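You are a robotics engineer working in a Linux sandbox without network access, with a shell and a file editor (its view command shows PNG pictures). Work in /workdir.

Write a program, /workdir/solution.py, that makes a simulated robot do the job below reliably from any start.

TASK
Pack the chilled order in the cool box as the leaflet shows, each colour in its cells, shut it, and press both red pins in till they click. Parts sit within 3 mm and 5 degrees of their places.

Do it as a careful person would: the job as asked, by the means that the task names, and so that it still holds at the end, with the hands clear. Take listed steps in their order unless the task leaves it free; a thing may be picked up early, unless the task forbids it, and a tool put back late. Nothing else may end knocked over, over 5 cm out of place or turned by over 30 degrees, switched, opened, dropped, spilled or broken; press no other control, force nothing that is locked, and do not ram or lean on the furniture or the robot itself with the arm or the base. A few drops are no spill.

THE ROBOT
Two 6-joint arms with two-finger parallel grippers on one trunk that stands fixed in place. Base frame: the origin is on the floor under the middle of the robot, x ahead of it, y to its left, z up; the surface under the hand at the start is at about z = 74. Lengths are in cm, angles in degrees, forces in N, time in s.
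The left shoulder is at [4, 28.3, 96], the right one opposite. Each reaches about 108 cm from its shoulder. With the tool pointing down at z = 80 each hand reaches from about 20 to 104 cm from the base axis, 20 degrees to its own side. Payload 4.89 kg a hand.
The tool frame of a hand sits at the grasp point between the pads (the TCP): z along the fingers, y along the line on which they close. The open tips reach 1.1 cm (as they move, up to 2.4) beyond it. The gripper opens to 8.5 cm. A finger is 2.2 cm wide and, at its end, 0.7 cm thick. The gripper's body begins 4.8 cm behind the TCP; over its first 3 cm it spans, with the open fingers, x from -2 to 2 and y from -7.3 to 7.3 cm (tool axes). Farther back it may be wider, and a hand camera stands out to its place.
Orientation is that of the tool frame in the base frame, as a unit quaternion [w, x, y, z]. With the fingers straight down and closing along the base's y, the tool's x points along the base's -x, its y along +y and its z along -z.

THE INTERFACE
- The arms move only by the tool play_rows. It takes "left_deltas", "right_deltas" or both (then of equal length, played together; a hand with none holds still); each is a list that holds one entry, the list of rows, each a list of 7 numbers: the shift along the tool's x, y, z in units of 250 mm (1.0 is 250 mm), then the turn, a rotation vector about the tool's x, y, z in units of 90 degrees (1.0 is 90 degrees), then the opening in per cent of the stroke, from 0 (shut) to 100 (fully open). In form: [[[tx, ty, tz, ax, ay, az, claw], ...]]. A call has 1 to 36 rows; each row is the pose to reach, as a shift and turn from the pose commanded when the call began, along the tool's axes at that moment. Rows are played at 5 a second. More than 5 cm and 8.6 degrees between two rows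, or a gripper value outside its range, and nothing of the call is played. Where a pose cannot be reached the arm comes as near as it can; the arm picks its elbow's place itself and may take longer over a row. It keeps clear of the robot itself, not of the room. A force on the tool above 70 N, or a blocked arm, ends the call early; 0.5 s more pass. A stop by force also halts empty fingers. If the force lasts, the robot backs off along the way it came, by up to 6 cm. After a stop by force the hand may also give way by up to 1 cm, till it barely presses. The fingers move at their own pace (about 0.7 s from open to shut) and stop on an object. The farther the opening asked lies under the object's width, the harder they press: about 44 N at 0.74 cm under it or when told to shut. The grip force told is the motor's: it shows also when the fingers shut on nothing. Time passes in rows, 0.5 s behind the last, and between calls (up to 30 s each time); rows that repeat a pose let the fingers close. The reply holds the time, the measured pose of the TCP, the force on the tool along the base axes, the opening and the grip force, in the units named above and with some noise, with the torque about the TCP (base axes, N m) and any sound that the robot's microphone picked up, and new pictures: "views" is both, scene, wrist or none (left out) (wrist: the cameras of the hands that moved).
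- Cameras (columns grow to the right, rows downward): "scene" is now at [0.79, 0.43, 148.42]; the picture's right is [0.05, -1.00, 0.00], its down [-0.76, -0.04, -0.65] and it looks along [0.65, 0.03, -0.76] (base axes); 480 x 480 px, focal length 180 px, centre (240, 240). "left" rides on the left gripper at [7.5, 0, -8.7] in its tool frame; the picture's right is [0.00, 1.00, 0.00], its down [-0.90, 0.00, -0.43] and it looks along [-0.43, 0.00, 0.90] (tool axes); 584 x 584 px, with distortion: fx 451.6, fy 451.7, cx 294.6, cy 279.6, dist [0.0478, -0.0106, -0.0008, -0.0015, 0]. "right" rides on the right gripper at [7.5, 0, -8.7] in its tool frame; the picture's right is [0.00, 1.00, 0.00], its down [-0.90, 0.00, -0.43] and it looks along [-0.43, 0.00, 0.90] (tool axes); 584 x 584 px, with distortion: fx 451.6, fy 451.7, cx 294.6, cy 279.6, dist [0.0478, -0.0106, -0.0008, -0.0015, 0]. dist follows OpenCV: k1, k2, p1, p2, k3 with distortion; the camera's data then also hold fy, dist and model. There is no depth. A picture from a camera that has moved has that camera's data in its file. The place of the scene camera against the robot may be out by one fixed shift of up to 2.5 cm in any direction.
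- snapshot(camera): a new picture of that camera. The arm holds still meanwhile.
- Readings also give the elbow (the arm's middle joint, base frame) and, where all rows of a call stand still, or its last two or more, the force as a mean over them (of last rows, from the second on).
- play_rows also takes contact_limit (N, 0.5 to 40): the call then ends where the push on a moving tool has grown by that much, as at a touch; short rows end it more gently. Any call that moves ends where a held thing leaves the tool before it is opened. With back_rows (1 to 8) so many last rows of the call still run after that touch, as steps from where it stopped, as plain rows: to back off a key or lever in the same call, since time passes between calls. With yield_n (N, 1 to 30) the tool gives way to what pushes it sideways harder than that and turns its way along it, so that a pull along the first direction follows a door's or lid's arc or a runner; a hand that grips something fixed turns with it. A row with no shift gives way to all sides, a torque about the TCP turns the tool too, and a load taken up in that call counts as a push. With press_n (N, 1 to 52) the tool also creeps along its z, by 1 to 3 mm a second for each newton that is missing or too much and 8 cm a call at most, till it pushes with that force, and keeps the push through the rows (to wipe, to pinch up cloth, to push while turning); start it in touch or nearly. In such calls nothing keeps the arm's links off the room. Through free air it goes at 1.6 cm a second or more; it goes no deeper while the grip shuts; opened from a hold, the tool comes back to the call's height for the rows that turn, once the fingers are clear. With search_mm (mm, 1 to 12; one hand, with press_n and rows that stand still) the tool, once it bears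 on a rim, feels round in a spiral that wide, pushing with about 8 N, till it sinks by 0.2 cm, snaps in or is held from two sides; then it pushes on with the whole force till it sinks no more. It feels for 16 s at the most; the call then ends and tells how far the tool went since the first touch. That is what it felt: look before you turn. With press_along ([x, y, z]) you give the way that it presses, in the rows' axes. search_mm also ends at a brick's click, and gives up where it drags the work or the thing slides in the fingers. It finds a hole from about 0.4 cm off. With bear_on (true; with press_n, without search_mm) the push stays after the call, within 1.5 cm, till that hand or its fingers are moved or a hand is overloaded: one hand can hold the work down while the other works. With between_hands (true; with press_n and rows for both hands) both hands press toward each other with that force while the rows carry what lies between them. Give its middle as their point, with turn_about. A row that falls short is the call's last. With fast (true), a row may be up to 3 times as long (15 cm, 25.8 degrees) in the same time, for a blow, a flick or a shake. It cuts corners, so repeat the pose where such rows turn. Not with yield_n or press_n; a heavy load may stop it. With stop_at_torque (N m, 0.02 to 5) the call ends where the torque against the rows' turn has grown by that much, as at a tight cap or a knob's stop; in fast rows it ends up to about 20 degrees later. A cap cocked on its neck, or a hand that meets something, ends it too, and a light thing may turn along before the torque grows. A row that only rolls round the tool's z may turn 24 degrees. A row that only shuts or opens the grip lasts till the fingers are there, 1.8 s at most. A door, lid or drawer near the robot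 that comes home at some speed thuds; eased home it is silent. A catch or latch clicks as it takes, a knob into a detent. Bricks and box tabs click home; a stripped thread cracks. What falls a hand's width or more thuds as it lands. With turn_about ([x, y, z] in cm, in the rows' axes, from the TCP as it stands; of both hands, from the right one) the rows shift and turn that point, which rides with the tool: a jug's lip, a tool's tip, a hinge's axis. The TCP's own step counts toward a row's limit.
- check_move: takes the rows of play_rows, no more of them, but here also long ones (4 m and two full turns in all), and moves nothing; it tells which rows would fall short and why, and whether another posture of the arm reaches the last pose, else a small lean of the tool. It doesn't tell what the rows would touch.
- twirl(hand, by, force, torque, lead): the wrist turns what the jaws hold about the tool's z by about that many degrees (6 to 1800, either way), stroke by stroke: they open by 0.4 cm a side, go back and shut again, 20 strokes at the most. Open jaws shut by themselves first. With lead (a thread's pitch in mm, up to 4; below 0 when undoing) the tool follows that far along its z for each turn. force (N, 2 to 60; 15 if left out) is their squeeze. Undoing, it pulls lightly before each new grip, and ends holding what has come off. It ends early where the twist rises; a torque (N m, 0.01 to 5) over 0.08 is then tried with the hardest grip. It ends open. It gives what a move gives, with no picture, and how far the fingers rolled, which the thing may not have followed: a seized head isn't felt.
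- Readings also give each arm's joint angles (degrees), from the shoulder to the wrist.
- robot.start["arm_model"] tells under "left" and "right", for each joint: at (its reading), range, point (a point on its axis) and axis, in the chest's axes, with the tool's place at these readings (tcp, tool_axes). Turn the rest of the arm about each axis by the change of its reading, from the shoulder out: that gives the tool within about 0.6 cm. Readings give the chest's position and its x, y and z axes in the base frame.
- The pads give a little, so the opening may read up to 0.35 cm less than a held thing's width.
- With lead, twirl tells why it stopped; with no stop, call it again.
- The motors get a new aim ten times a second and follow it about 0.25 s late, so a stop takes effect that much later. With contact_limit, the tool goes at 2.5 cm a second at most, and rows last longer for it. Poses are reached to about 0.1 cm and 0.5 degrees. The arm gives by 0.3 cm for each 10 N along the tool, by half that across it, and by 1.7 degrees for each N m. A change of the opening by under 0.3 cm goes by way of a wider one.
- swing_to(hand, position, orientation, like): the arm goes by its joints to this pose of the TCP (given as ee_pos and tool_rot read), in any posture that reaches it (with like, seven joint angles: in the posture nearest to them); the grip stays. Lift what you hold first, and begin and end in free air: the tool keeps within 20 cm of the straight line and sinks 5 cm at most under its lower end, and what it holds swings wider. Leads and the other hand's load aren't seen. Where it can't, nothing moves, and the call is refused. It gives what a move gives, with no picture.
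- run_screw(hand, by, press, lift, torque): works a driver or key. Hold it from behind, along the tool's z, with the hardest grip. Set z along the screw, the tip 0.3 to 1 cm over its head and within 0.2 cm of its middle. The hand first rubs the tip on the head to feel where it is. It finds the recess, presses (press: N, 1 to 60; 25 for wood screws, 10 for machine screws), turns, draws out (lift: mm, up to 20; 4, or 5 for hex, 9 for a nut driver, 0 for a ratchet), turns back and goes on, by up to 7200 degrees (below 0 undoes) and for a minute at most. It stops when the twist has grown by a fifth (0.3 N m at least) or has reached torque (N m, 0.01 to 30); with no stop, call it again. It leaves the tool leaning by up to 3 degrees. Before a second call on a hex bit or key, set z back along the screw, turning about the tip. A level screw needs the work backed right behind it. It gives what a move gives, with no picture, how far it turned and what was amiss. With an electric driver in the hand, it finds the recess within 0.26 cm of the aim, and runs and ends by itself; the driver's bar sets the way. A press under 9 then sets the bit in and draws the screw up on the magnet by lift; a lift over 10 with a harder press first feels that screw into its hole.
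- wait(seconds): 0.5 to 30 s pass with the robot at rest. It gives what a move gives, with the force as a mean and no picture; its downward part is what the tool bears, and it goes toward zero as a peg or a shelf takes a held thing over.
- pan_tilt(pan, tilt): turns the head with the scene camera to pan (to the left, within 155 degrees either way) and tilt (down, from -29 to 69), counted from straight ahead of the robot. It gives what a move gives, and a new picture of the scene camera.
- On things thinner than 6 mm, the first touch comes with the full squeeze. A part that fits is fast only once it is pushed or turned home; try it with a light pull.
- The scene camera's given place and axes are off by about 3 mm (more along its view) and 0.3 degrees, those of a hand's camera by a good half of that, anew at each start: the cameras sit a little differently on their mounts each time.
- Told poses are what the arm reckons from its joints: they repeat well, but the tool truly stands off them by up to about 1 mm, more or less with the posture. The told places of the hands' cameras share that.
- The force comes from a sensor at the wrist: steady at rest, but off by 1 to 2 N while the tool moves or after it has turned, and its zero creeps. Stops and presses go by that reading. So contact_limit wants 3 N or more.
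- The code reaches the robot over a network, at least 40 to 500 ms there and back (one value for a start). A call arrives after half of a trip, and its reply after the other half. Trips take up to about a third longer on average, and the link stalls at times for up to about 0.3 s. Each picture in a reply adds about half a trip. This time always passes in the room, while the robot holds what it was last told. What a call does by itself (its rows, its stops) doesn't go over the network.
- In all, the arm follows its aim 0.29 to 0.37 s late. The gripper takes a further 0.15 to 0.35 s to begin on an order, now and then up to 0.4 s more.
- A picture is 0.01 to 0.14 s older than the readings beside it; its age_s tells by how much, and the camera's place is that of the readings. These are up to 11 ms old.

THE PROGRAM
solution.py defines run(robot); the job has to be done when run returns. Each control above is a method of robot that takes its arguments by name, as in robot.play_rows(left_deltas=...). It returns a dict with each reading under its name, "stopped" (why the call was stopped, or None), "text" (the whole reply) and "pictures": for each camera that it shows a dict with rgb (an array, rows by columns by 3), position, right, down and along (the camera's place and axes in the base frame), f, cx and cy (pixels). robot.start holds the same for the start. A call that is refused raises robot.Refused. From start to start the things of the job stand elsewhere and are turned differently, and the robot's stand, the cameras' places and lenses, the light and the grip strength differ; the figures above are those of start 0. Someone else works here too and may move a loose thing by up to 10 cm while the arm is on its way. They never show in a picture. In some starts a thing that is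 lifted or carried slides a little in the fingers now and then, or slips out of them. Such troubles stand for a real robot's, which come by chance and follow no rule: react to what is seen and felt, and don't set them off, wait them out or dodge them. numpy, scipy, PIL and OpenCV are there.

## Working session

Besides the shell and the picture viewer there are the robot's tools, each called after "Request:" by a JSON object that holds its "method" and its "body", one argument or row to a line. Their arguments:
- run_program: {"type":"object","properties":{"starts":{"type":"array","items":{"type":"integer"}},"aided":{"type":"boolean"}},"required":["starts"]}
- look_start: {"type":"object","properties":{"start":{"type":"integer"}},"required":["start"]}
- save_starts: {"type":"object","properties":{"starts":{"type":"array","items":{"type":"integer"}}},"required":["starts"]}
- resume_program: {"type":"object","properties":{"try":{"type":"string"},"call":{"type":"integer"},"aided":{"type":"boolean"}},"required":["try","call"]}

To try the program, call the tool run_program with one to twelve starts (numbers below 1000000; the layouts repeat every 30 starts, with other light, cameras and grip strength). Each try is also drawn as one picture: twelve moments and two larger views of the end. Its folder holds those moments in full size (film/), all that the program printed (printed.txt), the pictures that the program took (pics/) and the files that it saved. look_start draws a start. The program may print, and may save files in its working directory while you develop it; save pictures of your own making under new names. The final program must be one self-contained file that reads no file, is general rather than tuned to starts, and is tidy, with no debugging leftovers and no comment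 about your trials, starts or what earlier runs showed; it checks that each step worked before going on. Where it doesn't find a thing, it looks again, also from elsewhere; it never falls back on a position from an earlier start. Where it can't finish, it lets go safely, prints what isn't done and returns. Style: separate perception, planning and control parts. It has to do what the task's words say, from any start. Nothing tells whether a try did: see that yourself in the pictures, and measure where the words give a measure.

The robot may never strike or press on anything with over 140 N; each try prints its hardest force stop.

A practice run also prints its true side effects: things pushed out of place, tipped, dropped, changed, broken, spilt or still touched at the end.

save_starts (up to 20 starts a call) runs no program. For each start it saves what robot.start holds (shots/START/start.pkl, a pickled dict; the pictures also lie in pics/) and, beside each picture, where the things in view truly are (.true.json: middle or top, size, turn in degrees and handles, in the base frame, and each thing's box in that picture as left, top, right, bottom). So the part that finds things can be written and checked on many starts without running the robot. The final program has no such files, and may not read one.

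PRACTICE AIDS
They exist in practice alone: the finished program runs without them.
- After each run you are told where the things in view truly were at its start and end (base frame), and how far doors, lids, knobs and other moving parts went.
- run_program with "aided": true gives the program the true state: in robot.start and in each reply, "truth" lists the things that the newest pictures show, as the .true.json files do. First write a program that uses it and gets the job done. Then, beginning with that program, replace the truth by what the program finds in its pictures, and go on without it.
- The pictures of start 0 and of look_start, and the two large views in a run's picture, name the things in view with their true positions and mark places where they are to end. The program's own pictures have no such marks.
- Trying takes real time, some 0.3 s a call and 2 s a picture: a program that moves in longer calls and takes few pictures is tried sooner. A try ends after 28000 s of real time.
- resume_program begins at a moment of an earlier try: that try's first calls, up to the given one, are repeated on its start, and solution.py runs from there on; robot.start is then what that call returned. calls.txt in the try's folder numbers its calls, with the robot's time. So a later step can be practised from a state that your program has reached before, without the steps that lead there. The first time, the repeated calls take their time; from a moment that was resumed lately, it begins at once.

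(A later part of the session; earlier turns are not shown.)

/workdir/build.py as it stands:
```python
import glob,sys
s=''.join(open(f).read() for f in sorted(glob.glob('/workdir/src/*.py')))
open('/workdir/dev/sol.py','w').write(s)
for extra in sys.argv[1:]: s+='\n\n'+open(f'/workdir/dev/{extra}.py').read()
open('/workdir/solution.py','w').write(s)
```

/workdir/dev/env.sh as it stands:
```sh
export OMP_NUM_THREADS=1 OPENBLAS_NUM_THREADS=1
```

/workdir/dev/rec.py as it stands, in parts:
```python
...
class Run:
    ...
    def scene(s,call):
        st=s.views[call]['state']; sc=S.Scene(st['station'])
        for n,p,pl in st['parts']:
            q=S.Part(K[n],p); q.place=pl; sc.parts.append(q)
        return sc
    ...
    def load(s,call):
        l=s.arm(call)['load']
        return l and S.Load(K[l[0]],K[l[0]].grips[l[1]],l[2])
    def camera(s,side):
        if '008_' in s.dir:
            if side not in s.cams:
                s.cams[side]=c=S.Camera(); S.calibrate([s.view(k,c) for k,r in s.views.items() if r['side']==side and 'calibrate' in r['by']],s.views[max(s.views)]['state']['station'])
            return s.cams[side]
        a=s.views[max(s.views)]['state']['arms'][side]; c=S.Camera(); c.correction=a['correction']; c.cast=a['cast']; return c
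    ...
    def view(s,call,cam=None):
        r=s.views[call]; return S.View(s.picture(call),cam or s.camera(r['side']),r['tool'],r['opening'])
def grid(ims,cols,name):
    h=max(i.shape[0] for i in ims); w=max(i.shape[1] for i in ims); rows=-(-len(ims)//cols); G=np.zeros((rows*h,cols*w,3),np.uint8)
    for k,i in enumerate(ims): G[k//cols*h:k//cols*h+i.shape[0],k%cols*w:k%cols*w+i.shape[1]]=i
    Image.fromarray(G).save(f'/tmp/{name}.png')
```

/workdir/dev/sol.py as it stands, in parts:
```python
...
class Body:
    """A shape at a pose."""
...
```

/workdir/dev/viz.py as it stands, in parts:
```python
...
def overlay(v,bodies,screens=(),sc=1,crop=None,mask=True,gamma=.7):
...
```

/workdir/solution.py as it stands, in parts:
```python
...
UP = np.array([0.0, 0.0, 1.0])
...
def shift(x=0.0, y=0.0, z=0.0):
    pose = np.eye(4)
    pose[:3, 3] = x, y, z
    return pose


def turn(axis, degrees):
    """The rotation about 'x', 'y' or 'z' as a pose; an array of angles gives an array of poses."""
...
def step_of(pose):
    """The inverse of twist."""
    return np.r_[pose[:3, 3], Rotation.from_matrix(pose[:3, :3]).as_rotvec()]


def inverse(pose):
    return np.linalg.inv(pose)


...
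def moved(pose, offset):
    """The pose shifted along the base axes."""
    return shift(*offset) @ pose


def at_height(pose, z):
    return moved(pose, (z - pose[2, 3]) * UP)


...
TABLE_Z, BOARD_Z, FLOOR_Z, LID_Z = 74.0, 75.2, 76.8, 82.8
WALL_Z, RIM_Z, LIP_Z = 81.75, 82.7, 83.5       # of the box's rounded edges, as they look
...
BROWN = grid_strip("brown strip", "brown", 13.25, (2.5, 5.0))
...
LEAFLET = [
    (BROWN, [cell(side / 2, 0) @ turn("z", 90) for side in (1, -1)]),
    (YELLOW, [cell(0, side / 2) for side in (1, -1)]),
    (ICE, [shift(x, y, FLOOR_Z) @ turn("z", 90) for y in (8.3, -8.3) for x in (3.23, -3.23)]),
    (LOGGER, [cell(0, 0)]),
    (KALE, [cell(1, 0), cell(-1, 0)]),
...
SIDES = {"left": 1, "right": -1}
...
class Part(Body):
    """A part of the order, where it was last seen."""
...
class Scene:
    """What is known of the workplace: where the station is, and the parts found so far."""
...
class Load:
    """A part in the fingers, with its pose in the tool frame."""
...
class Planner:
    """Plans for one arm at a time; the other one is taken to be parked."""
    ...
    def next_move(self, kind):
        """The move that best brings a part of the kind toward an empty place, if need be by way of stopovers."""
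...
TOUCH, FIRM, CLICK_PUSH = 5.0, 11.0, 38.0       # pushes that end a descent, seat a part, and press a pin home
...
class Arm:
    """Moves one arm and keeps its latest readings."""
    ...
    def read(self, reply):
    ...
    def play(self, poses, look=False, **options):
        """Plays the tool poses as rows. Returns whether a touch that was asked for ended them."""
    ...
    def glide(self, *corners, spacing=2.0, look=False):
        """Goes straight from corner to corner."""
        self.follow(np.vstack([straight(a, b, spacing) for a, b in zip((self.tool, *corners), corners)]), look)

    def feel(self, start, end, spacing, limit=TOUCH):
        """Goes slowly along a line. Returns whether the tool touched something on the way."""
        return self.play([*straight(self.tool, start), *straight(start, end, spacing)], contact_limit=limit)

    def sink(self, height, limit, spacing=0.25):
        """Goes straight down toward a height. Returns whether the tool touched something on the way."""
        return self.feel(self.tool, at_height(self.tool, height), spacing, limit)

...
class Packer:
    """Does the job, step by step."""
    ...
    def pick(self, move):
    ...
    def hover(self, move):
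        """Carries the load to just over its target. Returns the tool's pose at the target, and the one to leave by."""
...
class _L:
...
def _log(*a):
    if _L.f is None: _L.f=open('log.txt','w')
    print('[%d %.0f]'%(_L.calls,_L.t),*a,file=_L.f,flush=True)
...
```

```bash
cd /workdir/runs && cut -c1-260 010_start3/log.txt | head -70
```

```text
[24 91] update 21 views 8.6s missing [] gone [] new []
[24 91] pick brown strip left at[-19.06   8.46  77.72] tilt0 grip0 slant0/0 -> 1 [-2.1  0.  76.8]
[26 108]    measure_part q0.95 d(0.14 0.20 0.01|-0.1 -0.2 -0.4)
[27 110]    measure_part q0.88 d(0.02 -0.01 0.00|-0.1 0.1 0.1)
[28 113]    . l 8 {'contact_limit': 5.0} [65.39 20.68 80.85] F [-0.5  0.1 -0.3] M [-0.01 -0.08  0.03] w 1.58 0.1 
[30 118] place w0.29
[31 121]    load foot [ 0.02  0.03 -0.01] angle 0.2
[31 121]    measure_landmark q0.97 d(0.06 0.06 -0.03|0.0 0.0 -0.3)
[32 123] insert to [82.18 12.   82.4 ] from [82.18 12.   88.88]
[33 126]    . l 31 {'contact_limit': 5.0} [82.21 12.01 87.19] F [ 0.1  0.7 -1.2] M [-0.1   0.03  0.  ] w 0.29 22.2 stopped in row 11 (left hand): TOUCH
[34 129]    . l 24 {'contact_limit': 11.0} [82.26 12.03 86.38] F [ 0.5 -0.5  0.7] M [ 0.07  0.1  -0.01] w 0.29 22.1 stopped in row 8 (left hand): TOUCH
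[35 133] {'stopped': 'stopped in row 3 (left hand): it sank and bears again, or is held from two sides; the commanded pose is now the measured one', 't': 132.9, 'the left tool went since the first touch': [0.0, 0.25, -1.16], 'stopped in row 3 (left hand)': 'it
[35 133]    . l 3 {'press_n': 11.0, 'search_mm': 3.0, 'press_along': [-4.00119235532178e-06, -0.0028288429952125736, 0.9999959988076448]} [82.21 12.29 84.97] F [ 1.1 -1.   2.2] M [0.02 0.1  0.  ] w 0.29 21.6 stopped in row 3 (left hand): it sank and bears agai
[37 138]    load foot [ 0.01  0.04 -0.54] angle 0.1
[37 138]    measure_landmark q0.97 d(0.09 -0.01 -0.03|0.0 0.0 -0.3)
[38 139] insert to [82.2  11.89 82.94] from [82.18 11.89 89.41]
[39 145]    . l 31 {'contact_limit': 5.0} [82.25 11.9  85.41] F [ 0.3 -0.2 -0.1] M [0.02 0.03 0.  ] w 0.29 22.0 stopped in row 20 (left hand): TOUCH
[40 147]    . l 15 {'contact_limit': 11.0} [82.22 11.96 84.39] F [-0.5  1.8  1.4] M [-0.08 -0.06  0.  ] w 0.29 21.7 stopped in row 9 (left hand): TOUCH
[41 156]    . l 3 {'press_n': 11.0, 'search_mm': 3.0, 'press_along': [0.007059955607703334, -0.004263180901109607, 0.9999659905793905]} [81.95 12.12 84.42] F [ 2.3 -0.1  0. ] M [ 0.05 -0.06 -0.03] w 0.29 21.7 stopped in row 3 (left hand): it sank and bears aga
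[43 160]    load foot [ 0.   -0.08  0.06] angle 0.8
[43 160]    measure_landmark q0.99 d(-0.02 0.03 -0.04|0.0 0.0 -0.3)
[44 162] insert to [82.09 11.92 82.87] from [82.09 11.92 89.36]
[45 168]    . l 31 {'contact_limit': 5.0} [82.17 11.93 84.44] F [-0.4  0.1  1.6] M [-0.09 -0.04  0.02] w 0.29 22.0 stopped in row 24 (left hand): TOUCH
[46 170]    . l 11 {'contact_limit': 11.0} [82.15 11.96 84.36] F [0.2 0.4 1.3] M [-0.06  0.06 -0.01] w 0.29 22.1 stopped in row 6 (left hand): TOUCH
[47 180]    . l 3 {'press_n': 11.0, 'search_mm': 3.0, 'press_along': [-0.009900742505674073, -0.001414391786524867, 0.9999499861461625]} [82.26 12.2  84.41] F [-1.  -0.8  0.8] M [-0.03 -0.01  0.  ] w 0.32 21.9 stopped in row 3 (left hand): it sank and bears ag
[48 183] TROUBLE place the brown strip did not go down into its place
[48 183] recover 
[49 184] place w0.29
[50 187]    load foot [ 0.   -0.04 -0.82] angle 0.2
[50 187]    measure_landmark q0.72 d(0.02 0.01 -0.00|0.0 0.0 -0.0)
[51 190] insert to [65.23 20.44 82.13] from [65.28 20.5  85.08]
[52 192]    . l 17 {'contact_limit': 5.0} [65.22 20.39 83.99] F [ 0.  -0.5  0.8] M [ 0.07 -0.01  0.01] w 0.29 21.4 stopped in row 8 (left hand): TOUCH
[53 194]    . l 13 {'contact_limit': 11.0} [65.29 20.35 83.77] F [-0.4  0.3 -0.4] M [-0.01 -0.07 -0.01] w 0.29 21.8 stopped in row 6 (left hand): TOUCH
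[54 206]    . l 3 {'press_n': 11.0, 'search_mm': 3.0, 'press_along': [-0.018389843477286755, -0.0013622847175059575, 0.9998299644625726]} [65.32 19.11 80.21] F [-0.2  0.4  1.4] M [-0.02 -0.08 -0.04] w 0.29 21.8 stopped in row 3 (left hand): it sank and bears a
[56 212]    load foot [-0.03  0.08 -1.16] angle 0.7
[56 212]    measure_landmark q0.75 d(-0.06 0.03 0.00|0.0 0.0 -0.1)
[57 215] insert to [65.17 20.47 83.29] from [65.2  20.49 86.24]
[58 219]    . l 17 {'contact_limit': 5.0} [65.19 20.47 82.44] F [0.5 0.2 0. ] M [-0.02  0.05  0.  ] w 0.29 21.8 
[59 221]    . l 5 {'contact_limit': 11.0} [65.21 20.39 82.04] F [-1.  -2.8  7.6] M [0.28 0.06 0.05] w 0.29 22.4 
[61 227]    load foot [-0.02  0.03  0.05] angle 0.3
[61 227]    measure_landmark q0.70 d(0.01 0.02 -0.00|0.0 0.0 -0.0)
[62 229] insert to [65.25 20.48 83.24] from [65.25 20.47 86.26]
[63 234]    . l 17 {'contact_limit': 5.0} [65.3  20.49 82.36] F [-0.3  0.1  0.2] M [ 0.   -0.04 -0.01] w 0.29 21.8 
[64 236]    . l 5 {'contact_limit': 11.0} [65.31 20.5  81.48] F [ 0.7 -0.5 -0.6] M [ 0.08 -0.04 -0.01] w 0.29 22.2 
[65 240] TROUBLE place the brown strip did not go down into its place
[66 242] place w0.29
[67 243]    load foot [-0.03 -0.02  0.03] angle 0.2
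[67 243]    measure_landmark q0.64 d(0.00 0.01 -0.00|0.0 0.0 0.0)
[68 246] insert to [65.25 20.47 83.22] from [65.21 20.41 86.19]
[69 250]    . l 17 {'contact_limit': 5.0} [65.33 20.5  82.33] F [-0.2 -0.5  0.1] M [ 0.06 -0.03 -0.01] w 0.29 21.1 
[70 252]    . l 5 {'contact_limit': 11.0} [65.33 20.5  81.53] F [0.1 0.  0.1] M [0.   0.02 0.02] w 0.29 22.2 
[72 258]    load NONE
[72 258] TROUBLE place the brown strip has turned in the fingers
[72 258] Traceback (most recent call last):
  File "solution.py", line 1833, in run
    try: _run(_R(robot))
         ~~~~^^^^^^^^^^^
  File "solution.py", line 1751, in run
    packer.finish()
    ~~~~~~~~~~~~~^^
  File "solution.py", line 1737, in finish
    self.free_hand(arm)
    ~~~~~~~~~~~~~~^^^^^
  File "solution.py", line 1689, in free_hand
    self.place(self.planner.move_aside(arm.side, arm.load))
    ~~~~~~~~~~^^^^^^^^^^^^^^^^^^^^^^^^^^^^^^^^^^^^^^^^^^^^^
  File "solution.py", line 1804, in g
    try: return f(s,*a,**k)
                ~^^^^^^^^^^
  File "solution.py", line 1659, in place
```

```bash
cd /workdir/runs && cut -c1-240 010_start11/log.txt | head -50
```

```text
[24 78] update 21 views 7.4s missing [] gone [] new []
[24 78] pick brown strip right at[-18.97   8.44  77.66] tilt0 grip0 slant0/0 -> 1 [-2.1  0.  76.8]
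[25 90]    measure_part q0.95 d(-0.02 -0.04 -0.01|0.1 -0.1 0.1)
[26 92]    measure_part q0.92 d(0.01 -0.09 0.00|-0.0 -0.2 0.0)
[27 94]    . r 7 {'contact_limit': 5.0} [50.34  5.36 80.81] F [0.2 0.7 0.3] M [-0.08  0.02 -0.02] w 1.6 0.0 
[29 99] place w0.27
[30 101]    load foot [ 0.    0.02 -0.15] angle 0.4
[30 101]    measure_landmark q0.95 d(-0.02 -0.01 -0.04|0.0 0.0 -0.0)
[31 102] insert to [67.19 -3.02 82.51] from [67.19 -3.07 89.03]
[32 105]    . r 31 {'contact_limit': 5.0} [67.2  -3.   87.13] F [-0.1 -0.2 -0.5] M [ 0.02 -0.02  0.  ] w 0.27 31.8 stopped in row 12 (right hand): TOUCH
[33 107]    . r 24 {'contact_limit': 11.0} [67.24 -3.04 86.73] F [-0.4  0.3  0.2] M [-0.02 -0.05 -0.03] w 0.27 31.8 stopped in row 7 (right hand): TOUCH
[34 112] {'stopped': 'stopped in row 3 (right hand): it sank and bears again, or is held from two sides; the commanded pose is now the measured one', 't': 112.1, 'the right tool went since the first touch': [-0.02, -0.47, -0.82], 'stopped i
[34 112]    . r 3 {'press_n': 11.0, 'search_mm': 3.0, 'press_along': [0.014143535883970996, -0.0028287071767941997, 0.9998959739934986]} [67.2  -3.57 85.77] F [0.1 0.2 1.5] M [-0.02 -0.02 -0.02] w 0.27 31.5 stopped in row 3 (right hand): it
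[36 116]    load foot [ 0.01 -0.07 -0.11] angle 0.6
[36 116]    measure_landmark q0.93 d(0.01 0.08 -0.03|0.0 0.0 -0.0)
[37 117] insert to [67.22 -2.92 82.62] from [67.22 -2.97 89.12]
[38 121]    . r 31 {'contact_limit': 5.0} [67.19 -2.92 86.44] F [-0.3 -0.7  1.4] M [ 0.1  -0.05  0.  ] w 0.27 31.6 stopped in row 15 (right hand): TOUCH
[39 123]    . r 20 {'contact_limit': 11.0} [67.24 -2.95 85.36] F [ 0.   0.  -0.7] M [-0.04 -0.01 -0.01] w 0.27 31.4 stopped in row 9 (right hand): TOUCH
[40 127]    . r 3 {'press_n': 11.0, 'search_mm': 3.0, 'press_along': [0.024043726777650536, 0.001380213933159638, 0.9997099550430315]} [67.16 -3.09 84.37] F [-0.2 -0.7  0.9] M [ 0.11 -0.01  0.05] w 0.27 32.1 stopped in row 3 (right hand): i
[42 131]    load foot [ 0.01  0.07 -0.02] angle 0.8
[42 131]    measure_landmark q0.93 d(-0.02 0.04 -0.03|0.0 0.0 -0.1)
[43 132] insert to [67.17 -2.94 82.64] from [67.21 -2.97 89.14]
[44 137]    . r 31 {'contact_limit': 5.0} [67.2  -2.83 84.82] F [-0.1 -0.1  1.8] M [ 0.08 -0.04  0.01] w 0.27 31.6 stopped in row 22 (right hand): TOUCH
[45 139]    . r 14 {'contact_limit': 11.0} [67.21 -2.89 84.37] F [-0.1 -0.5  1.7] M [0.09 0.04 0.02] w 0.27 31.3 stopped in row 7 (right hand): TOUCH
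[46 157]    . r 3 {'press_n': 11.0, 'search_mm': 3.0, 'press_along': [0.008533996955287537, 0.011278639201573168, 0.999899976594523]} [67.22 -2.93 84.28] F [-3.  -9.4  9.6] M [0.01 0.01 0.35] w 0.32 32.1  the right tool went since the first
[47 159] TROUBLE place the brown strip did not go down into its place
[47 159] recover 
[49 162] place w0.27
[50 164]    load foot [-0.    0.04 -0.6 ] angle 0.8
[50 164]    measure_landmark q0.55 d(0.07 0.00 0.00|0.0 0.0 0.0)
[51 166] insert to [50.31  5.61 81.68] from [50.33  5.62 84.71]
[52 169]    . r 17 {'contact_limit': 5.0} [50.33  5.65 82.71] F [-0.4 -0.3  0.6] M [ 0.05 -0.01 -0.01] w 0.27 31.7 stopped in row 11 (right hand): TOUCH
[53 171]    . r 9 {'contact_limit': 11.0} [50.31  5.65 82.61] F [0.  0.2 0. ] M [-0.02  0.03 -0.03] w 0.27 31.9 stopped in row 5 (right hand): TOUCH
[54 186]    . r 3 {'press_n': 11.0, 'search_mm': 3.0, 'press_along': [-0.021214009447785637, 0.0014142672965190423, 0.9997739572779256]} [50.52  5.91 81.72] F [-1.4  0.7  0.9] M [-0.09  0.13 -0.1 ] w 0.32 32.1 stopped in row 3 (right hand):
[59 198] update 3 views 0.1s missing [] gone [] new []
[59 198] pick brown strip right at[-19.    8.5  77.7] tilt0 grip0 slant0/0 -> 1 [-2.1  0.  76.8]
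[60 201]    measure_part q0.88 d(-0.04 -0.05 0.00|0.0 -0.0 -0.0)
[61 203]    measure_part q0.85 d(-0.00 0.09 0.02|0.0 -0.2 0.0)
[62 206]    . r 7 {'contact_limit': 5.0} [50.33  5.62 80.87] F [0.2 0.3 0.2] M [-0.04  0.04  0.03] w 1.6 0.1 
[64 210] place w0.27
[65 213]    load foot [ 0.01 -0.07  0.06] angle 0.8
[65 213]    measure_landmark q0.95 d(0.00 0.03 -0.06|0.0 0.0 -0.1)
[66 214] insert to [67.2  -2.93 82.28] from [67.21 -2.96 88.81]
[67 217]    . r 31 {'contact_limit': 5.0} [67.24 -2.9  87.3 ] F [0.  0.5 1.2] M [-0.03 -0.02  0.  ] w 0.27 32.1 stopped in row 10 (right hand): TOUCH
[68 219]    . r 25 {'contact_limit': 11.0} [67.2  -2.96 86.45] F [ 0.  -0.9 -0.2] M [ 0.15 -0.01 -0.01] w 0.32 31.9 stopped in row 9 (right hand): TOUCH
[69 224]    . r 3 {'press_n': 11.0, 'search_mm': 3.0, 'press_along': [0.00989456269173716, -0.0014563772016952395, 0.9999499870466451]} [67.22 -3.52 84.23] F [ 0.  -0.7  1.7] M [ 0.11  0.05 -0.02] w 0.32 31.3 stopped in row 3 (right hand): 
[71 229]    load foot [ 0.   -0.   -0.41] angle 0.1
[71 229]    measure_landmark q0.93 d(-0.00 0.06 -0.05|0.0 0.0 -0.0)
[72 230] insert to [67.19 -2.9  82.7 ] from [67.18 -2.88 89.18]
[73 235]    . r 31 {'contact_limit': 5.0} [67.24 -2.9  85.35] F [ 0.3 -0.8  0.7] M [ 0.01  0.   -0.04] w 0.32 32.2 stopped in row 19 (right hand): TOUCH
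```

```bash
cd /workdir/runs && for r in 009_start0 009_start1 009_start2 009_start5 010_start6 010_start7 010_start8 010_start9 010_start10 010_start12; do echo == $r; awk '/pick (brown|yellow)/{on=1} /pick (ice|temp)/{exit} on' $r/log.txt | grep -E "pick|load|insert|TOUCH|press_n|is_seated" | sed -E "s/\{'contact_limit': ([0-9]+).0\}/c\1/; s/\{'press_n[^}]*\}/SEARCH/; s/stopped in row.*//; s/ F \[.*//; s/^\[[0-9]+ [0-9]+\] *//; s/at\[.*->/->/; s/from.*//; s/ +/ /g" | tr '\n' '|' | sed 's/|pick/\npick/g' | cut -c1-420; echo; done
```

```text
== 009_start0
pick brown strip right -> 1 [-2.1 0. 76.8]|load foot [ 0.01 -0.05 -0. ] angle 0.4|insert to [72.2 12.03 82.35] |. r 31 c5 [72.23 12.06 82.36]|. r 5 c11 [72.24 12.06 82.35]|is_seated q0.97 d(0.10 -0.06 -0.02|0.8 -0.2 -0.1)
pick brown strip right -> 0 [ 2.1 0. 76.8]|load foot [0.02 0. 0.11] angle 0.4|insert to [76.43 11.81 82.26] |. r 31 c5 [76.46 11.79 87.04]|. r 24 c11 [76.49 11.81 86.94]|. r 3 SEARCH [76.44 11.77 82.28]|TROUBLE insert the right arm stopped: |load foot [-0.02 0.04 -0.01] angle 0.2|insert to [55.22 20.19 80.67] |. r 17 c5 [55.28 20.25 80.77]|. r 5 c11 [55.27 20.22 80.7 ]
pick brown strip right -> 0 [ 2.1 0. 76.8]|load foot [ 0.01 0.09 -0.02] angle 0.9|insert to [76.42 11.89 82.41] |. r 31 c5 [76.47 11.85 87.08]|. r 24 c11 [76.47 11.78 82.4 ]|. r 5 c11 [76.49 11.78 82.36]|is_seated q0.96 d(0.12 0.00 -0.02|-0.1 -0.6 0.2)
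pick yellow strip left -> 0 [ 0. 2.1 76.8]|load foot [-0.04 0. -0.09] angle 0.3|insert to [74.38 14.21 82.44] |. l 31 c5 [74.31 14.24 82.4 ]|. l 5 c11 [74.31 14.22 82.4 ]|is_seated q1.00 d(0.01 0.06 0.01|0.3 0.7 0.2)
pick yellow strip left -> 1 [ 0. -2.1 76.8]|load foot [-0.02 0. -0.39] angle 0.3|insert to [74.3 10. 82.76] |. l 31 c5 [74.31 9.98 82.34]|. l 5 c11 [74.32 9.97 82.34]|is_seated q0.98 d(0.01 0.07 0.01|0.6 0.9 -0.4)|

== 009_start1
pick brown strip right -> 1 [-2.1 0. 76.8]|load foot [0.02 0.03 0.24] angle 0.7|insert to [77.2 6.92 82.11] |. r 31 c5 [77.24 6.96 82.38]|. r 5 c11 [77.25 6.96 82.37]|is_seated q0.98 d(0.09 -0.05 -0.01|0.4 -0.5 0.2)
pick brown strip left -> 0 [ 2.1 0. 76.8]|load foot [-0.02 -0.16 -0.19] angle 1.4|insert to [81.37 7.07 82.58] |. l 31 c5 [81.4 7.08 82.53]|. l 5 c11 [81.42 7.08 82.51]|is_seated q0.98 d(0.05 0.10 0.01|-1.0 -0.3 0.1)
pick yellow strip left -> 0 [ 0. 2.1 76.8]|load foot [-0.05 -0.01 -0.05] angle 0.4|insert to [79.31 9.12 82.43] |. l 31 c5 [79.35 9.11 82.39]|. l 5 c11 [79.35 9.11 82.38]|is_seated q0.99 d(0.02 -0.02 0.02|-0.1 0.6 0.0)
pick yellow strip left -> 1 [-0. -2.1 76.8]|load foot [-0.03 -0.01 -0.02] angle 0.3|insert to [79.31 4.92 82.43] |. l 31 c5 [79.28 4.96 82.33]|. l 5 c11 [79.29 4.95 82.33]|is_seated q1.00 d(-0.02 0.01 0.02|-0.1 0.6 -0.0)|

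== 009_start2
pick brown strip right -> 1 [-2.1 -0. 76.8]
pick brown strip right -> 1 [-2.1 -0. 76.8]|load foot [ 0. -0.05 0.05] angle 0.7|insert to [67.11 -2.98 82.32] |. r 31 c5 [67.16 -2.99 82.33]|. r 5 c11 [67.17 -2.99 82.33]|is_seated q0.97 d(-0.01 -0.08 0.03|0.5 0.2 -0.2)
pick brown strip right -> 0 [ 2.1 0. 76.8]|load foot [ 0.03 -0.02 -0.04] angle 0.4|insert to [71.34 -2.98 82.45] |. r 31 c5 [71.28 -2.95 82.38]|. r 5 c11 [71.29 -2.94 82.38]|is_seated q0.98 d(-0.06 -0.03 -0.04|0.7 -0.0 -0.2)
pick yellow strip left -> 0 [ 0. 2.1 76.8]|load foot [-0.03 -0.03 -0.03] angle 0.1|insert to [69.24 -0.89 82.39] |. l 31 c5 [69.24 -0.88 82.34]|. l 5 c11 [69.24 -0.89 82.34]|is_seated q1.00 d(-0.04 -0.01 -0.00|0.5 1.3 -0.2)
pick yellow strip right -> None [-14. -8. 75.2]|load foot [-0.01 -0. -0. ] angle 0.1|insert to [ 55.25 -12.01 80.37] |. r 17 c5 [ 55.22 -12. 81.59]|. r 10 c11 [ 55.24 -12.05 81.57]|. r 3 SEARCH [ 55.36 -11.87 80.37]|TROUBLE insert the right arm stopped: |load foot [-0. -0.01 0.05] angle 0.2|insert to [55.24 -9.91 80.32] |. r 17 c5 [55.23 -9.87 80.36]|. r 5 c11 [55.24 -9.86 80.36]
pick yellow strip left -> 1 [ 0. -2.1 76.8]|load foot [-0.02 -0.03 -0.06] angle 0.4|insert to [69.23 -5.09 82.44] |. l 31 c5 [69.27 -5.1 82.46]|. l 5 c11 [69.28 -5.11 82.45]|is_seated q1.00 d(0.01 -0.04 0.04|0.8 1.0 0.4)|

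== 009_start5
pick brown strip right -> 1 [-2.1 0. 76.8]|load foot [ 0.03 0.01 -0.09] angle 0.2|insert to [72.19 12. 82.42] |. r 31 c5 [72.23 12.06 82.41]|. r 5 c11 [72.22 11.99 82.35]|is_seated q0.96 d(0.08 -0.09 0.00|0.5 -0.9 0.2)
pick brown strip right -> 0 [ 2.1 0. 76.8]|load foot [ 0.02 0.07 -0.18] angle 0.5|insert to [76.35 11.8 82.55] |. r 31 c5 [76.36 11.8 86.96]|. r 23 c11 [76.38 11.73 82.44]|. r 5 c11 [76.39 11.73 82.44]|is_seated q0.96 d(0.08 -0.15 -0.03|0.8 -0.9 0.2)
pick yellow strip left -> 0 [-0. 2.1 76.8]|load foot [-0.03 -0. -0.01] angle 0.3|insert to [74.25 14.07 82.41] |. l 31 c5 [74.25 14.03 82.32]|. l 5 c11 [74.25 14.02 82.32]|is_seated q1.00 d(-0.09 -0.07 0.03|0.3 0.5 -0.2)
pick yellow strip left -> 1 [ 0. -2.1 76.8]|load foot [-0.04 -0.01 -0.04] angle 0.3|insert to [74.29 9.86 82.46] |. l 31 c5 [74.35 9.78 82.39]|. l 5 c11 [74.35 9.77 82.38]|is_seated q1.00 d(0.03 -0.12 0.07|0.3 0.7 0.4)|

== 010_start6
pick brown strip right -> 1 [-2.1 0. 76.8]|load foot [ 0.02 -0.04 -0. ] angle 0.2|insert to [77.23 7.07 82.34] |. r 31 c5 [77.25 7.02 87.09]|. r 24 c11 [77.29 6.97 86.89]|. r 3 SEARCH [77.21 6.86 82.29]|is_seated q0.97 d(0.02 -0.12 0.08|1.0 -0.0 -0.6)
pick brown strip left -> 0 [ 2.1 0. 76.8]|load foot [-0.02 -0.01 0.02] angle 0.1|insert to [81.41 7.04 82.37] |. l 31 c5 [81.36 7.11 87.06]|. l 24 c11 [81.37 7.12 86.94]|. l 3 SEARCH [81.37 7.14 82.29]|is_seated q0.95 d(0.07 -0.00 0.00|-0.6 -0.3 -0.3)
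pick yellow strip left -> 0 [ 0. 2.1 76.8]|load foot [-0.02 -0. -0.03] angle 0.2|insert to [79.29 9.12 82.39] |. l 31 c5 [79.24 9.1 82.42]|. l 5 c11 [79.24 9.09 82.42]|is_seated q0.99 d(-0.01 -0.02 0.09|0.9 0.1 -0.4)
pick yellow strip left -> 1 [ 0. -2.1 76.8]|load foot [-0.01 -0. -0.01] angle 0.2|insert to [79.35 4.93 82.4 ] |. l 31 c5 [79.42 4.94 82.4 ]|. l 5 c11 [79.42 4.93 82.4 ]|is_seated q0.97 d(0.06 -0.04 0.09|0.3 0.8 -0.3)|

== 010_start7
pick brown strip right -> 1 [-2.1 0. 76.8]|load foot [-0. 0.02 -0.01] angle 0.4|insert to [67.19 12.02 82.37] |. r 31 c5 [67.22 12. 82.37]|. r 5 c11 [67.22 12. 82.37]|is_seated q0.98 d(0.05 -0.02 -0.06|0.5 -0.1 -0.2)
pick brown strip right -> 0 [ 2.1 0. 76.8]|TROUBLE pick the brown strip slipped out of the fingers
pick brown strip right -> 0 [ 2.1 0. 76.8]|load foot [ 0.01 0.02 -0.05] angle 0.1|insert to [71.44 11.98 82.43] |. r 31 c5 [71.44 12.02 82.44]|. r 5 c11 [71.44 12.02 82.44]|is_seated q0.98 d(0.04 -0.00 -0.00|0.5 -0.2 0.1)
pick yellow strip left -> 0 [ 0. 2.1 76.8]
pick yellow strip left -> 0 [ 0. 2.1 76.8]|TROUBLE pick the yellow strip is not where it was
pick yellow strip left -> 0 [ 0. 2.1 76.8]|TROUBLE pick the yellow strip is not where it was
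pick yellow strip left -> 0 [ 0. 2.1 76.8]|TROUBLE pick the yellow strip is not where it was
pick yellow strip left -> 0 [ 0. 2.1 76.8]|TROUBLE pick the yellow strip is not where it was
pick yellow strip left -> 0 [ 0. 2.1 76.8]|TROUBLE pick the yellow strip is not where it was
pick yellow strip left -> 0 [ 0. 2.1 76.8]|TROUBLE pick the yellow strip is not where it was
pick yellow strip left -> 0 [ 0. 2.1 76.8]|TROUBLE pick the yellow strip is not where it was|

== 010_start8
pick brown strip left -> 1 [-2.1 0. 76.8]|load foot [-0.03 0.04 0.11] angle 0.4|insert to [82.19 12. 82.26] |. l 31 c5 [82.2 12.04 82.37]|. l 5 c11 [82.21 12.03 82.37]|is_seated q0.97 d(0.03 0.06 0.02|-0.7 0.1 0.0)
pick brown strip left -> 0 [ 2.1 0. 76.8]|load foot [-0.02 0.01 -0.06] angle 0.2|insert to [86.38 12.02 82.46] |. l 31 c5 [86.36 11.98 82.49]|. l 5 c11 [86.38 11.97 82.47]|is_seated q0.98 d(-0.09 0.08 0.02|-0.9 -0.2 0.1)
pick yellow strip left -> 0 [ 0. 2.1 76.8]|load foot [-0.05 -0.03 -0.09] angle 0.1|insert to [84.27 14.15 82.49] |. l 31 c5 [84.27 14.12 82.46]|. l 5 c11 [84.3 14.11 82.48]|is_seated q1.00 d(-0.01 -0.04 0.01|0.2 0.8 0.2)
pick yellow strip left -> 1 [ 0. -2.1 76.8]|load foot [-0.01 -0.02 -0.06] angle 0.4|insert to [84.21 9.95 82.45] |. l 31 c5 [84.2 9.93 82.49]|. l 5 c11 [84.2 9.92 82.48]|is_seated q1.00 d(-0.05 -0.03 0.03|-0.4 0.3 0.2)|

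== 010_start9
pick brown strip left -> 1 [-2.1 0. 76.8]|load foot [ 0.04 -0.11 0.13] angle 0.3|insert to [77.16 12.09 82.25] |. l 31 c5 [77.15 12.04 82.41]|. l 5 c11 [77.18 12.07 82.41]|is_seated q0.97 d(-0.05 0.14 0.03|-1.0 0.0 -0.3)
pick brown strip left -> 0 [ 2.1 0. 76.8]|load foot [ 0.03 -0.07 0.09] angle 0.7|insert to [81.34 11.98 82.31] |. l 31 c5 [81.37 11.98 87.13]|. l 24 c11 [81.42 12.06 86.97]|. l 3 SEARCH [81.32 12.01 82.31]|is_seated q0.95 d(-0.01 0.02 -0.02|-0.3 -0.1 -0.3)
pick yellow strip left -> 0 [ 0. 2.1 76.8]|load foot [-0.01 0.05 0.02] angle 0.4|insert to [79.21 14.02 82.39] |. l 31 c5 [79.23 14.03 82.47]|. l 5 c11 [79.24 14.02 82.47]|is_seated q1.00 d(-0.08 -0.01 0.04|0.1 0.4 0.3)
pick yellow strip left -> 1 [ 0. -2.1 76.8]|load foot [0.05 0.04 0.16] angle 0.3|insert to [79.22 9.82 82.24] |. l 31 c5 [79.23 9.8 82.47]|. l 5 c11 [79.23 9.8 82.47]|is_seated q1.00 d(-0.02 -0.05 0.08|0.1 0.2 0.3)|

== 010_start10
pick brown strip right -> 1 [-2.1 0. 76.8]|load foot [ 0.02 0.07 -0.26] angle 0.3|insert to [72.25 6.93 82.59] |. r 31 c5 [72.3 6.9 82.34]|. r 5 c11 [72.32 6.89 82.31]|is_seated q0.97 d(0.18 -0.05 0.04|0.9 -0.0 0.0)
pick brown strip right -> 0 [ 2.1 0. 76.8]|load foot [ 0.03 -0.02 -0.04] angle 0.2|insert to [76.49 7.02 82.39] |. r 31 c5 [76.55 7.03 82.35]|. r 5 c11 [76.56 7. 82.32]|is_seated q0.98 d(0.17 -0.09 0.03|0.6 -0.7 0.0)
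pick yellow strip left -> 0 [ 0. 2.1 76.8]|load foot [0.05 0.02 0.15] angle 0.3|insert to [74.27 9.09 82.24] |. l 31 c5 [74.25 9.04 82.34]|. l 5 c11 [74.27 9.03 82.32]|is_seated q1.00 d(-0.01 -0.05 0.07|0.2 0.2 -0.0)
pick yellow strip left -> 1 [ 0. -2.1 76.8]|load foot [-0.01 0. -0.03] angle 0.3|insert to [74.3 4.9 82.43] |. l 31 c5 [74.23 4.9 82.41]|. l 5 c11 [74.23 4.89 82.41]|is_seated q1.00 d(-0.02 0.02 0.06|-0.1 0.2 0.4)|

== 010_start12
pick brown strip right -> 1 [-2.1 -0. 76.8]|load foot [ 0. -0.02 0.05] angle 0.3|insert to [72.17 7.04 82.28] |. r 31 c5 [72.18 7.08 87.03]|. r 24 c11 [72.19 7.12 82.32]|. r 5 c11 [72.2 7.13 82.32]|is_seated q0.96 d(0.01 -0.02 0.05|0.5 -0.3 0.3)
pick brown strip right -> 0 [ 2.1 0. 76.8]|load foot [-0. 0.18 -0.16] angle 1.0|insert to [76.39 7.05 82.57] |. r 31 c5 [76.36 6.98 82.56]|. r 5 c11 [76.37 6.99 82.49]|is_seated q0.95 d(0.02 0.02 -0.01|0.6 -0.6 -0.0)
pick yellow strip left -> 0 [ 0. 2.1 76.8]|load foot [-0.05 0.02 -0.03] angle 0.3|insert to [74.29 9.21 82.41] |. l 31 c5 [74.31 9.19 82.41]|. l 5 c11 [74.32 9.19 82.41]|is_seated q1.00 d(0.03 0.05 0.09|-0.3 0.4 0.5)
pick yellow strip left -> 1 [ 0. -2.1 76.8]|load foot [-0.01 0.02 -0.01] angle 0.1|insert to [74.29 5.03 82.41] |. l 31 c5 [74.31 4.99 82.43]|. l 5 c11 [74.32 4.99 82.43]|is_seated q1.00 d(0.03 0.09 0.07|-0.5 0.6 0.0)|
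```

```bash
cd /workdir/dev && . ./env.sh && cat > t_x.py <<'E'
from rec import *
R=Run('010_start3'); ims=[]
for c in (31,43):
    v=R.view(c); sc=R.scene(c); l=R.load(c); b=S.Body(l.kind.shape,v.tool@l.in_hand)
    ims.append(overlay(v,[b,S.Body(S.BOX,sc.station)],[b],sc=1.5,mask=False)[150:,:])
grid(ims,2,'x')
E
python3 t_x.py
```

```text
(no output)
```

View /tmp/x.png

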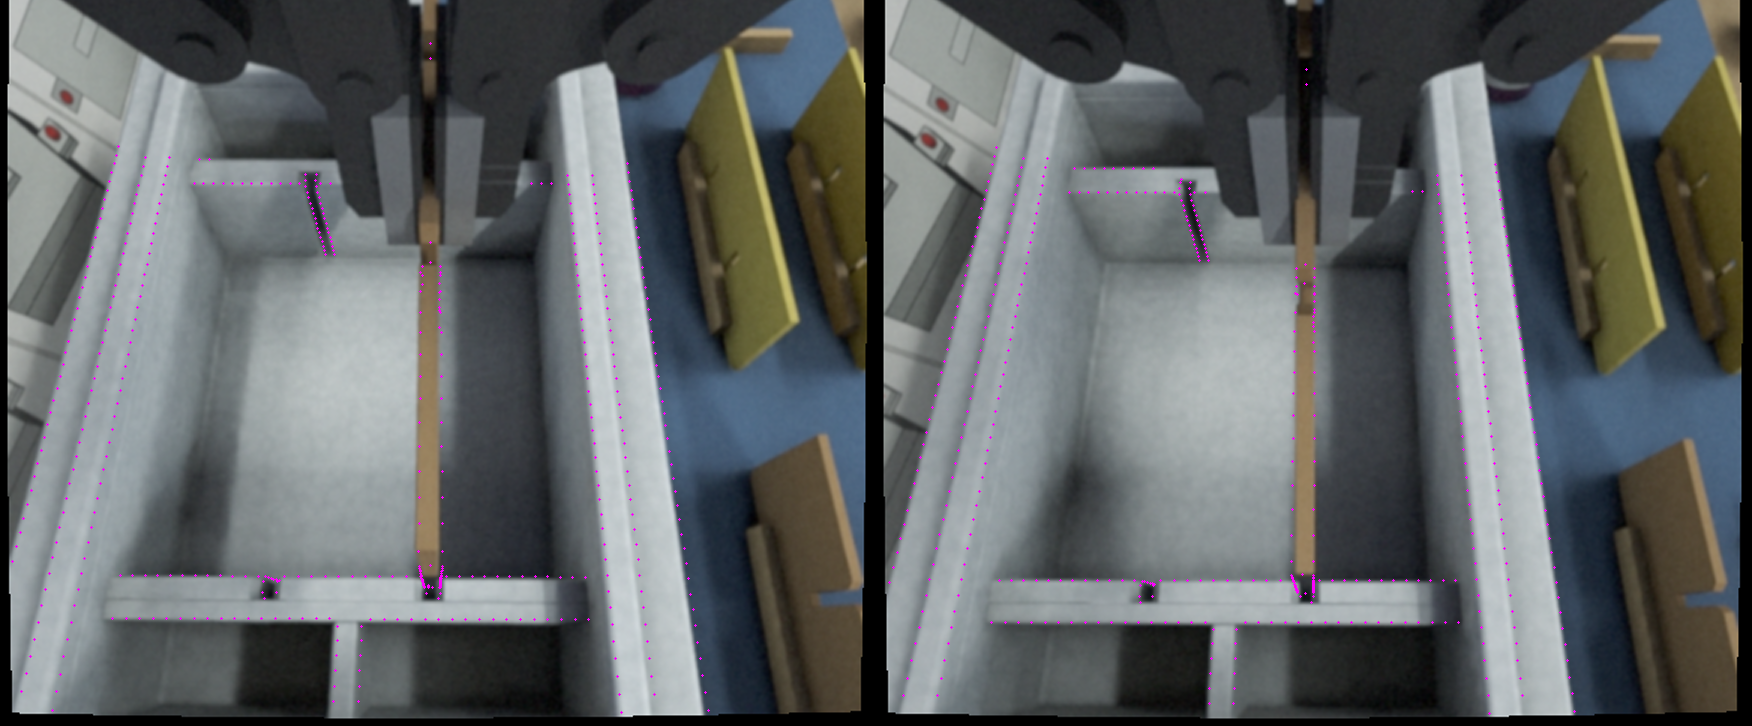

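```bash
cd /workdir && cat > dev/resume.py <<'E'
"""python3 dev/resume.py RUN CALL SCRIPT : solution.py = sol + hook + state at CALL + dev/SCRIPT.py (defines test(packer))."""
import sys,pickle,subprocess,numpy as np
run,call,script=sys.argv[1],int(sys.argv[2]),sys.argv[3]
subprocess.run(['python3','/workdir/build.py','hook'])
recs=pickle.load(open(f'/workdir/runs/{run}/recs.pkl','rb'))
r=[r for r in recs if 'state' in r and r['call']<=call][-1]; print('state from',r['tag'],r['call'])
def plain(x):
    if isinstance(x,np.ndarray): return x.tolist()
    if isinstance(x,dict): return {k:plain(v) for k,v in x.items()}
    if isinstance(x,(list,tuple)): return [plain(v) for v in x]
    return x.item() if isinstance(x,np.generic) else x
s=open('/workdir/solution.py').read()+f'''
_STATE={plain(r['state'])!r}
def _restore(robot):
    K={{k.name:k for k,_ in LEAFLET}}; p=Packer.__new__(Packer); _L.packer=p; p.robot=robot; p.arms={{s:Arm(robot,s) for s in SIDES}}
    p.scene=Scene(np.array(_STATE['station'])); p.planner=Planner(p.scene)
    for n,pose,pl in _STATE['parts']:
        q=Part(K[n],np.array(pose)); q.place=pl; p.scene.parts.append(q)
    for s,a in _STATE['arms'].items():
        arm=p.arms[s]; arm.camera.correction=np.array(a['correction']); arm.camera.cast=np.array(a['cast']); arm.opening=a['opening']
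        if a['load']: k=K[a['load'][0]]; arm.load=Load(k,k.grips[a['load'][1]],np.array(a['load'][2]))
    return p
def _run(robot): test(_restore(robot))
'''+open(f'/workdir/dev/{script}.py').read()
open('/workdir/solution.py','w').write(s)
E
cat > dev/x_strip.py <<'E'
def tilt_way(entry,half=6.62):
    """part poses; entry = pose with its bottom edge at the wall tops"""
    P=[]; corner=shift(half); sway=lambda k:np.sin(2*np.pi*k/6)
    for k in range(18): P.append(shift(-.2,.12*sway(k),.25-.7*k/17)@corner@turn('y',4.)@inverse(corner))
    for k in range(3): P.append(shift(-.2+.1*(k+1),0,-.45)@corner@turn('y',4.)@inverse(corner))
    for k in range(18): P.append(shift(.1,0,-.45)@corner@turn('z',1.0*sway(k))@turn('y',4.*(1-k/17))@inverse(corner))
    P+= [shift(.05,0,-.6),shift(0,0,-.8)]
    return entry@np.array(P)
def test(p):
    m=p.planner.next_move(BROWN); p.pick(m); arm=p.arms[m.side]
    tool,top=p.hover(m); ih=arm.load.in_hand; seat=tool@ih; E=WALL_Z-FLOOR_Z
    rng=np.random.default_rng(1); errs=[(0,0,0,0),(.12,0,0,0),(-.12,0,0,0),(0,.1,0,0),(0,-.1,0,0),(0,0,.7,0),(.1,.08,-.5,.15),(-.1,-.08,.5,-.15),(.1,-.08,-.5,-.15),(-.1,.08,.5,.15)]
    def level():
        t=seat@shift(0,1.,E)@inverse(ih); arm.glide(moved(t,1.5*UP)); arm.sink(t[2,3]-1.5,14.,.15); z=arm.tool[2,3]-t[2,3]; arm.glide(moved(t,1.5*UP)); return z
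    for strat in ('tilt','search4'):
        for e in errs:
            dz=level(); s=moved(seat@shift(e[0],e[1],e[3])@turn('z',e[2]),0*UP); t=s@inverse(ih); h=tool[2,3]
            arm.glide(moved(t,(E+1.5)*UP)); t0=_L.t
            if strat=='tilt':
                W=tilt_way(s@shift(z=E))@inverse(ih); arm.glide(moved(W[0],.6*UP)); arm.play(W[:21]); _log('    A',arm.force,arm.reply[arm.side+'_ft_torque']); arm.play(W[21:]); _log('    B',arm.force,arm.reply[arm.side+'_ft_torque'])
                arm.feel(at_height(t,arm.tool[2,3]),at_height(t,h-.9),.25,FIRM)
            else:
                arm.glide(moved(t,(E+.4)*UP)); 
                if arm.feel(moved(t,(E+.4)*UP),moved(t,(E-.6)*UP),.06,3.): arm.play([arm.tool]*3,press_n=4.,search_mm=2.5,press_along=(-UP@arm.tool[:3,:3]).tolist())
                if arm.tool[2,3]<h+E-.55: arm.sink(h-.9,FIRM)
            print(strat,e,'level %.2f'%dz,'end',step_of(inverse(seat)@arm.tool@ih)[:3].round(2),'t%.0f'%(_L.t-t0))
            arm.glide(at_height(arm.tool,h+E+1.5),spacing=1.)
E
python3 dev/resume.py 010_start3 24 x_strip; sed -n 1,3p runs/010_start3/calls.txt | cut -c1-200; sed -n 23,27p runs/010_start3/calls.txt | cut -c1-150
```

```text
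state from pick 24
1 3.2 s play_rows
2 6.1 s play_rows
3 8.8 s play_rows
23 87.4 s play_rows
24 90.7 s play_rows
25 103.1 s play_rows
26 107.7 s play_rows
27 110.0 s play_rows
```

Request:
{"method": "resume_program", "body": {
  "try": "010_start3",
  "call": 24
}}

```text
start 3: the program ran to its end; ended at 661 s after 183 calls; force stops 0; side effects: cb long1 is still touched; picture: runs/011_start3/film.png
truly, at the start (base frame, cm): cool box lid middle [76.3, 41.7, 78.8], turned 179.0 degrees; ice block middle [57.2, -23.0, 78.5], turned 134.0 degrees; ice block middle [85.2, -38.2, 76.8], turned -170.0 degrees; ice block middle [66.0, -37.1, 78.5], turned 53.0 degrees; ice block middle [69.4, -30.2, 79.7], turned 159.0 degrees; brown grid strip middle [70.3, 20.5, 77.7], turned -90.0 degrees; yellow grid strip middle [70.3, 4.0, 77.7], turned -90.0 degrees; brown grid strip middle [65.3, 20.5, 77.7], turned -90.0 degrees; yellow grid strip middle [65.3, 4.0, 77.7], turned -90.0 degrees; carrot juice bottle middle [98.6, -24.2, 78.4], turned -113.0 degrees; kale juice bottle middle [54.1, -8.9, 75.8], turned 90.0 degrees; carrot juice bottle middle [91.5, -17.8, 79.6], turned -159.0 degrees; beet juice bottle middle [72.6, -5.7, 79.6], turned 83.0 degrees; temperature logger middle [78.9, -36.1, 78.3], turned 60.0 degrees; beet juice bottle middle [93.3, -30.7, 79.6], turned 162.0 degrees; carrot juice bottle middle [77.7, -30.5, 79.6], turned 0.0 degrees
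truly, at the end (base frame, cm): cool box lid middle [76.3, 41.7, 78.8], turned 179.0 degrees; ice block middle [57.2, -23.0, 78.5], turned 134.0 degrees; ice block middle [85.2, -38.2, 76.8], turned -170.0 degrees; ice block middle [66.0, -37.1, 78.5], turned 53.0 degrees; ice block middle [69.4, -30.2, 79.7], turned 159.0 degrees; brown grid strip middle [70.3, 20.5, 77.7], turned -90.0 degrees; yellow grid strip middle [70.3, 4.0, 77.7], turned -90.0 degrees; brown grid strip middle [82.1, 11.9, 85.5], turned -90.0 degrees; yellow grid strip middle [65.3, 4.0, 77.7], turned -90.0 degrees; carrot juice bottle middle [98.6, -24.2, 78.4], turned -113.0 degrees; kale juice bottle middle [54.1, -8.9, 75.8], turned 90.0 degrees; carrot juice bottle middle [91.5, -17.8, 79.6], turned -159.0 degrees; beet juice bottle middle [72.6, -5.7, 79.6], turned 83.0 degrees; temperature logger middle [78.9, -36.1, 78.3], turned 60.0 degrees; beet juice bottle middle [93.3, -30.7, 79.6], turned 162.0 degrees; carrot juice bottle middle [77.7, -30.5, 79.6], turned 0.0 degrees
tilt (0, 0, 0, 0) level 0.12 end [-0.02 -0.08  0.09] t17
tilt (0.12, 0, 0, 0) level 0.12 end [ 0.15 -0.01  0.08] t17
tilt (-0.12, 0, 0, 0) level 0.10 end [-0.09 -0.01  0.01] t17
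tilt (0, 0.1, 0, 0) level 0.03 end [0.02 0.09 0.  ] t17
tilt (0, -0.1, 0, 0) level 0.05 end [ 0.04 -0.11 -0.01] t17
tilt (0, 0, 0.7, 0) level 0.06 end [-0.04 -0.04  0.03] t17
tilt (0.1, 0.08, -0.5, 0.15) level 0.04 end [ 0.15  0.06 -0.01] t17
tilt (-0.1, -0.08, 0.5, -0.15) level 0.04 end [-0.09 -0.09 -0.01] t17
tilt (0.1, -0.08, -0.5, -0.15) level 0.05 end [ 0.12 -0.05  0.  ] t17
tilt (-0.1, 0.08, 0.5, 0.15) level 0.04 end [-0.11  0.05  0.  ] t17
search4 (0, 0, 0, 0) level 0.03 end [ 0.   -0.02 -0.01] t12
search4 (0.12, 0, 0, 0) level 0.05 end [ 0.06 -0.11  0.  ] t18
search4 (-0.12, 0, 0, 0) level 0.04 end [ 0.   -0.09 -0.02] t17
search4 (0, 0.1, 0, 0) level 0.03 end [-0.03  0.    0.  ] t12
search4 (0, -0.1, 0, 0) level 0.03 end [ 0.02 -0.13 -0.02] t16
search4 (0, 0, 0.7, 0) level 0.04 end [-0.07 -0.04 -0.04] t12
search4 (0.1, 0.08, -0.5, 0.15) level 0.40 end [ 0.19 -0.01  0.31] t17
search4 (-0.1, -0.08, 0.5, -0.15) level 0.28 end [-0.07 -0.03  0.28] t17
search4 (0.1, -0.08, -0.5, -0.15) level 0.34 end [-0.04 -0.11  0.25] t17
search4 (-0.1, 0.08, 0.5, 0.15) level 0.29 end [-0.08  0.03  4.54] t6
```

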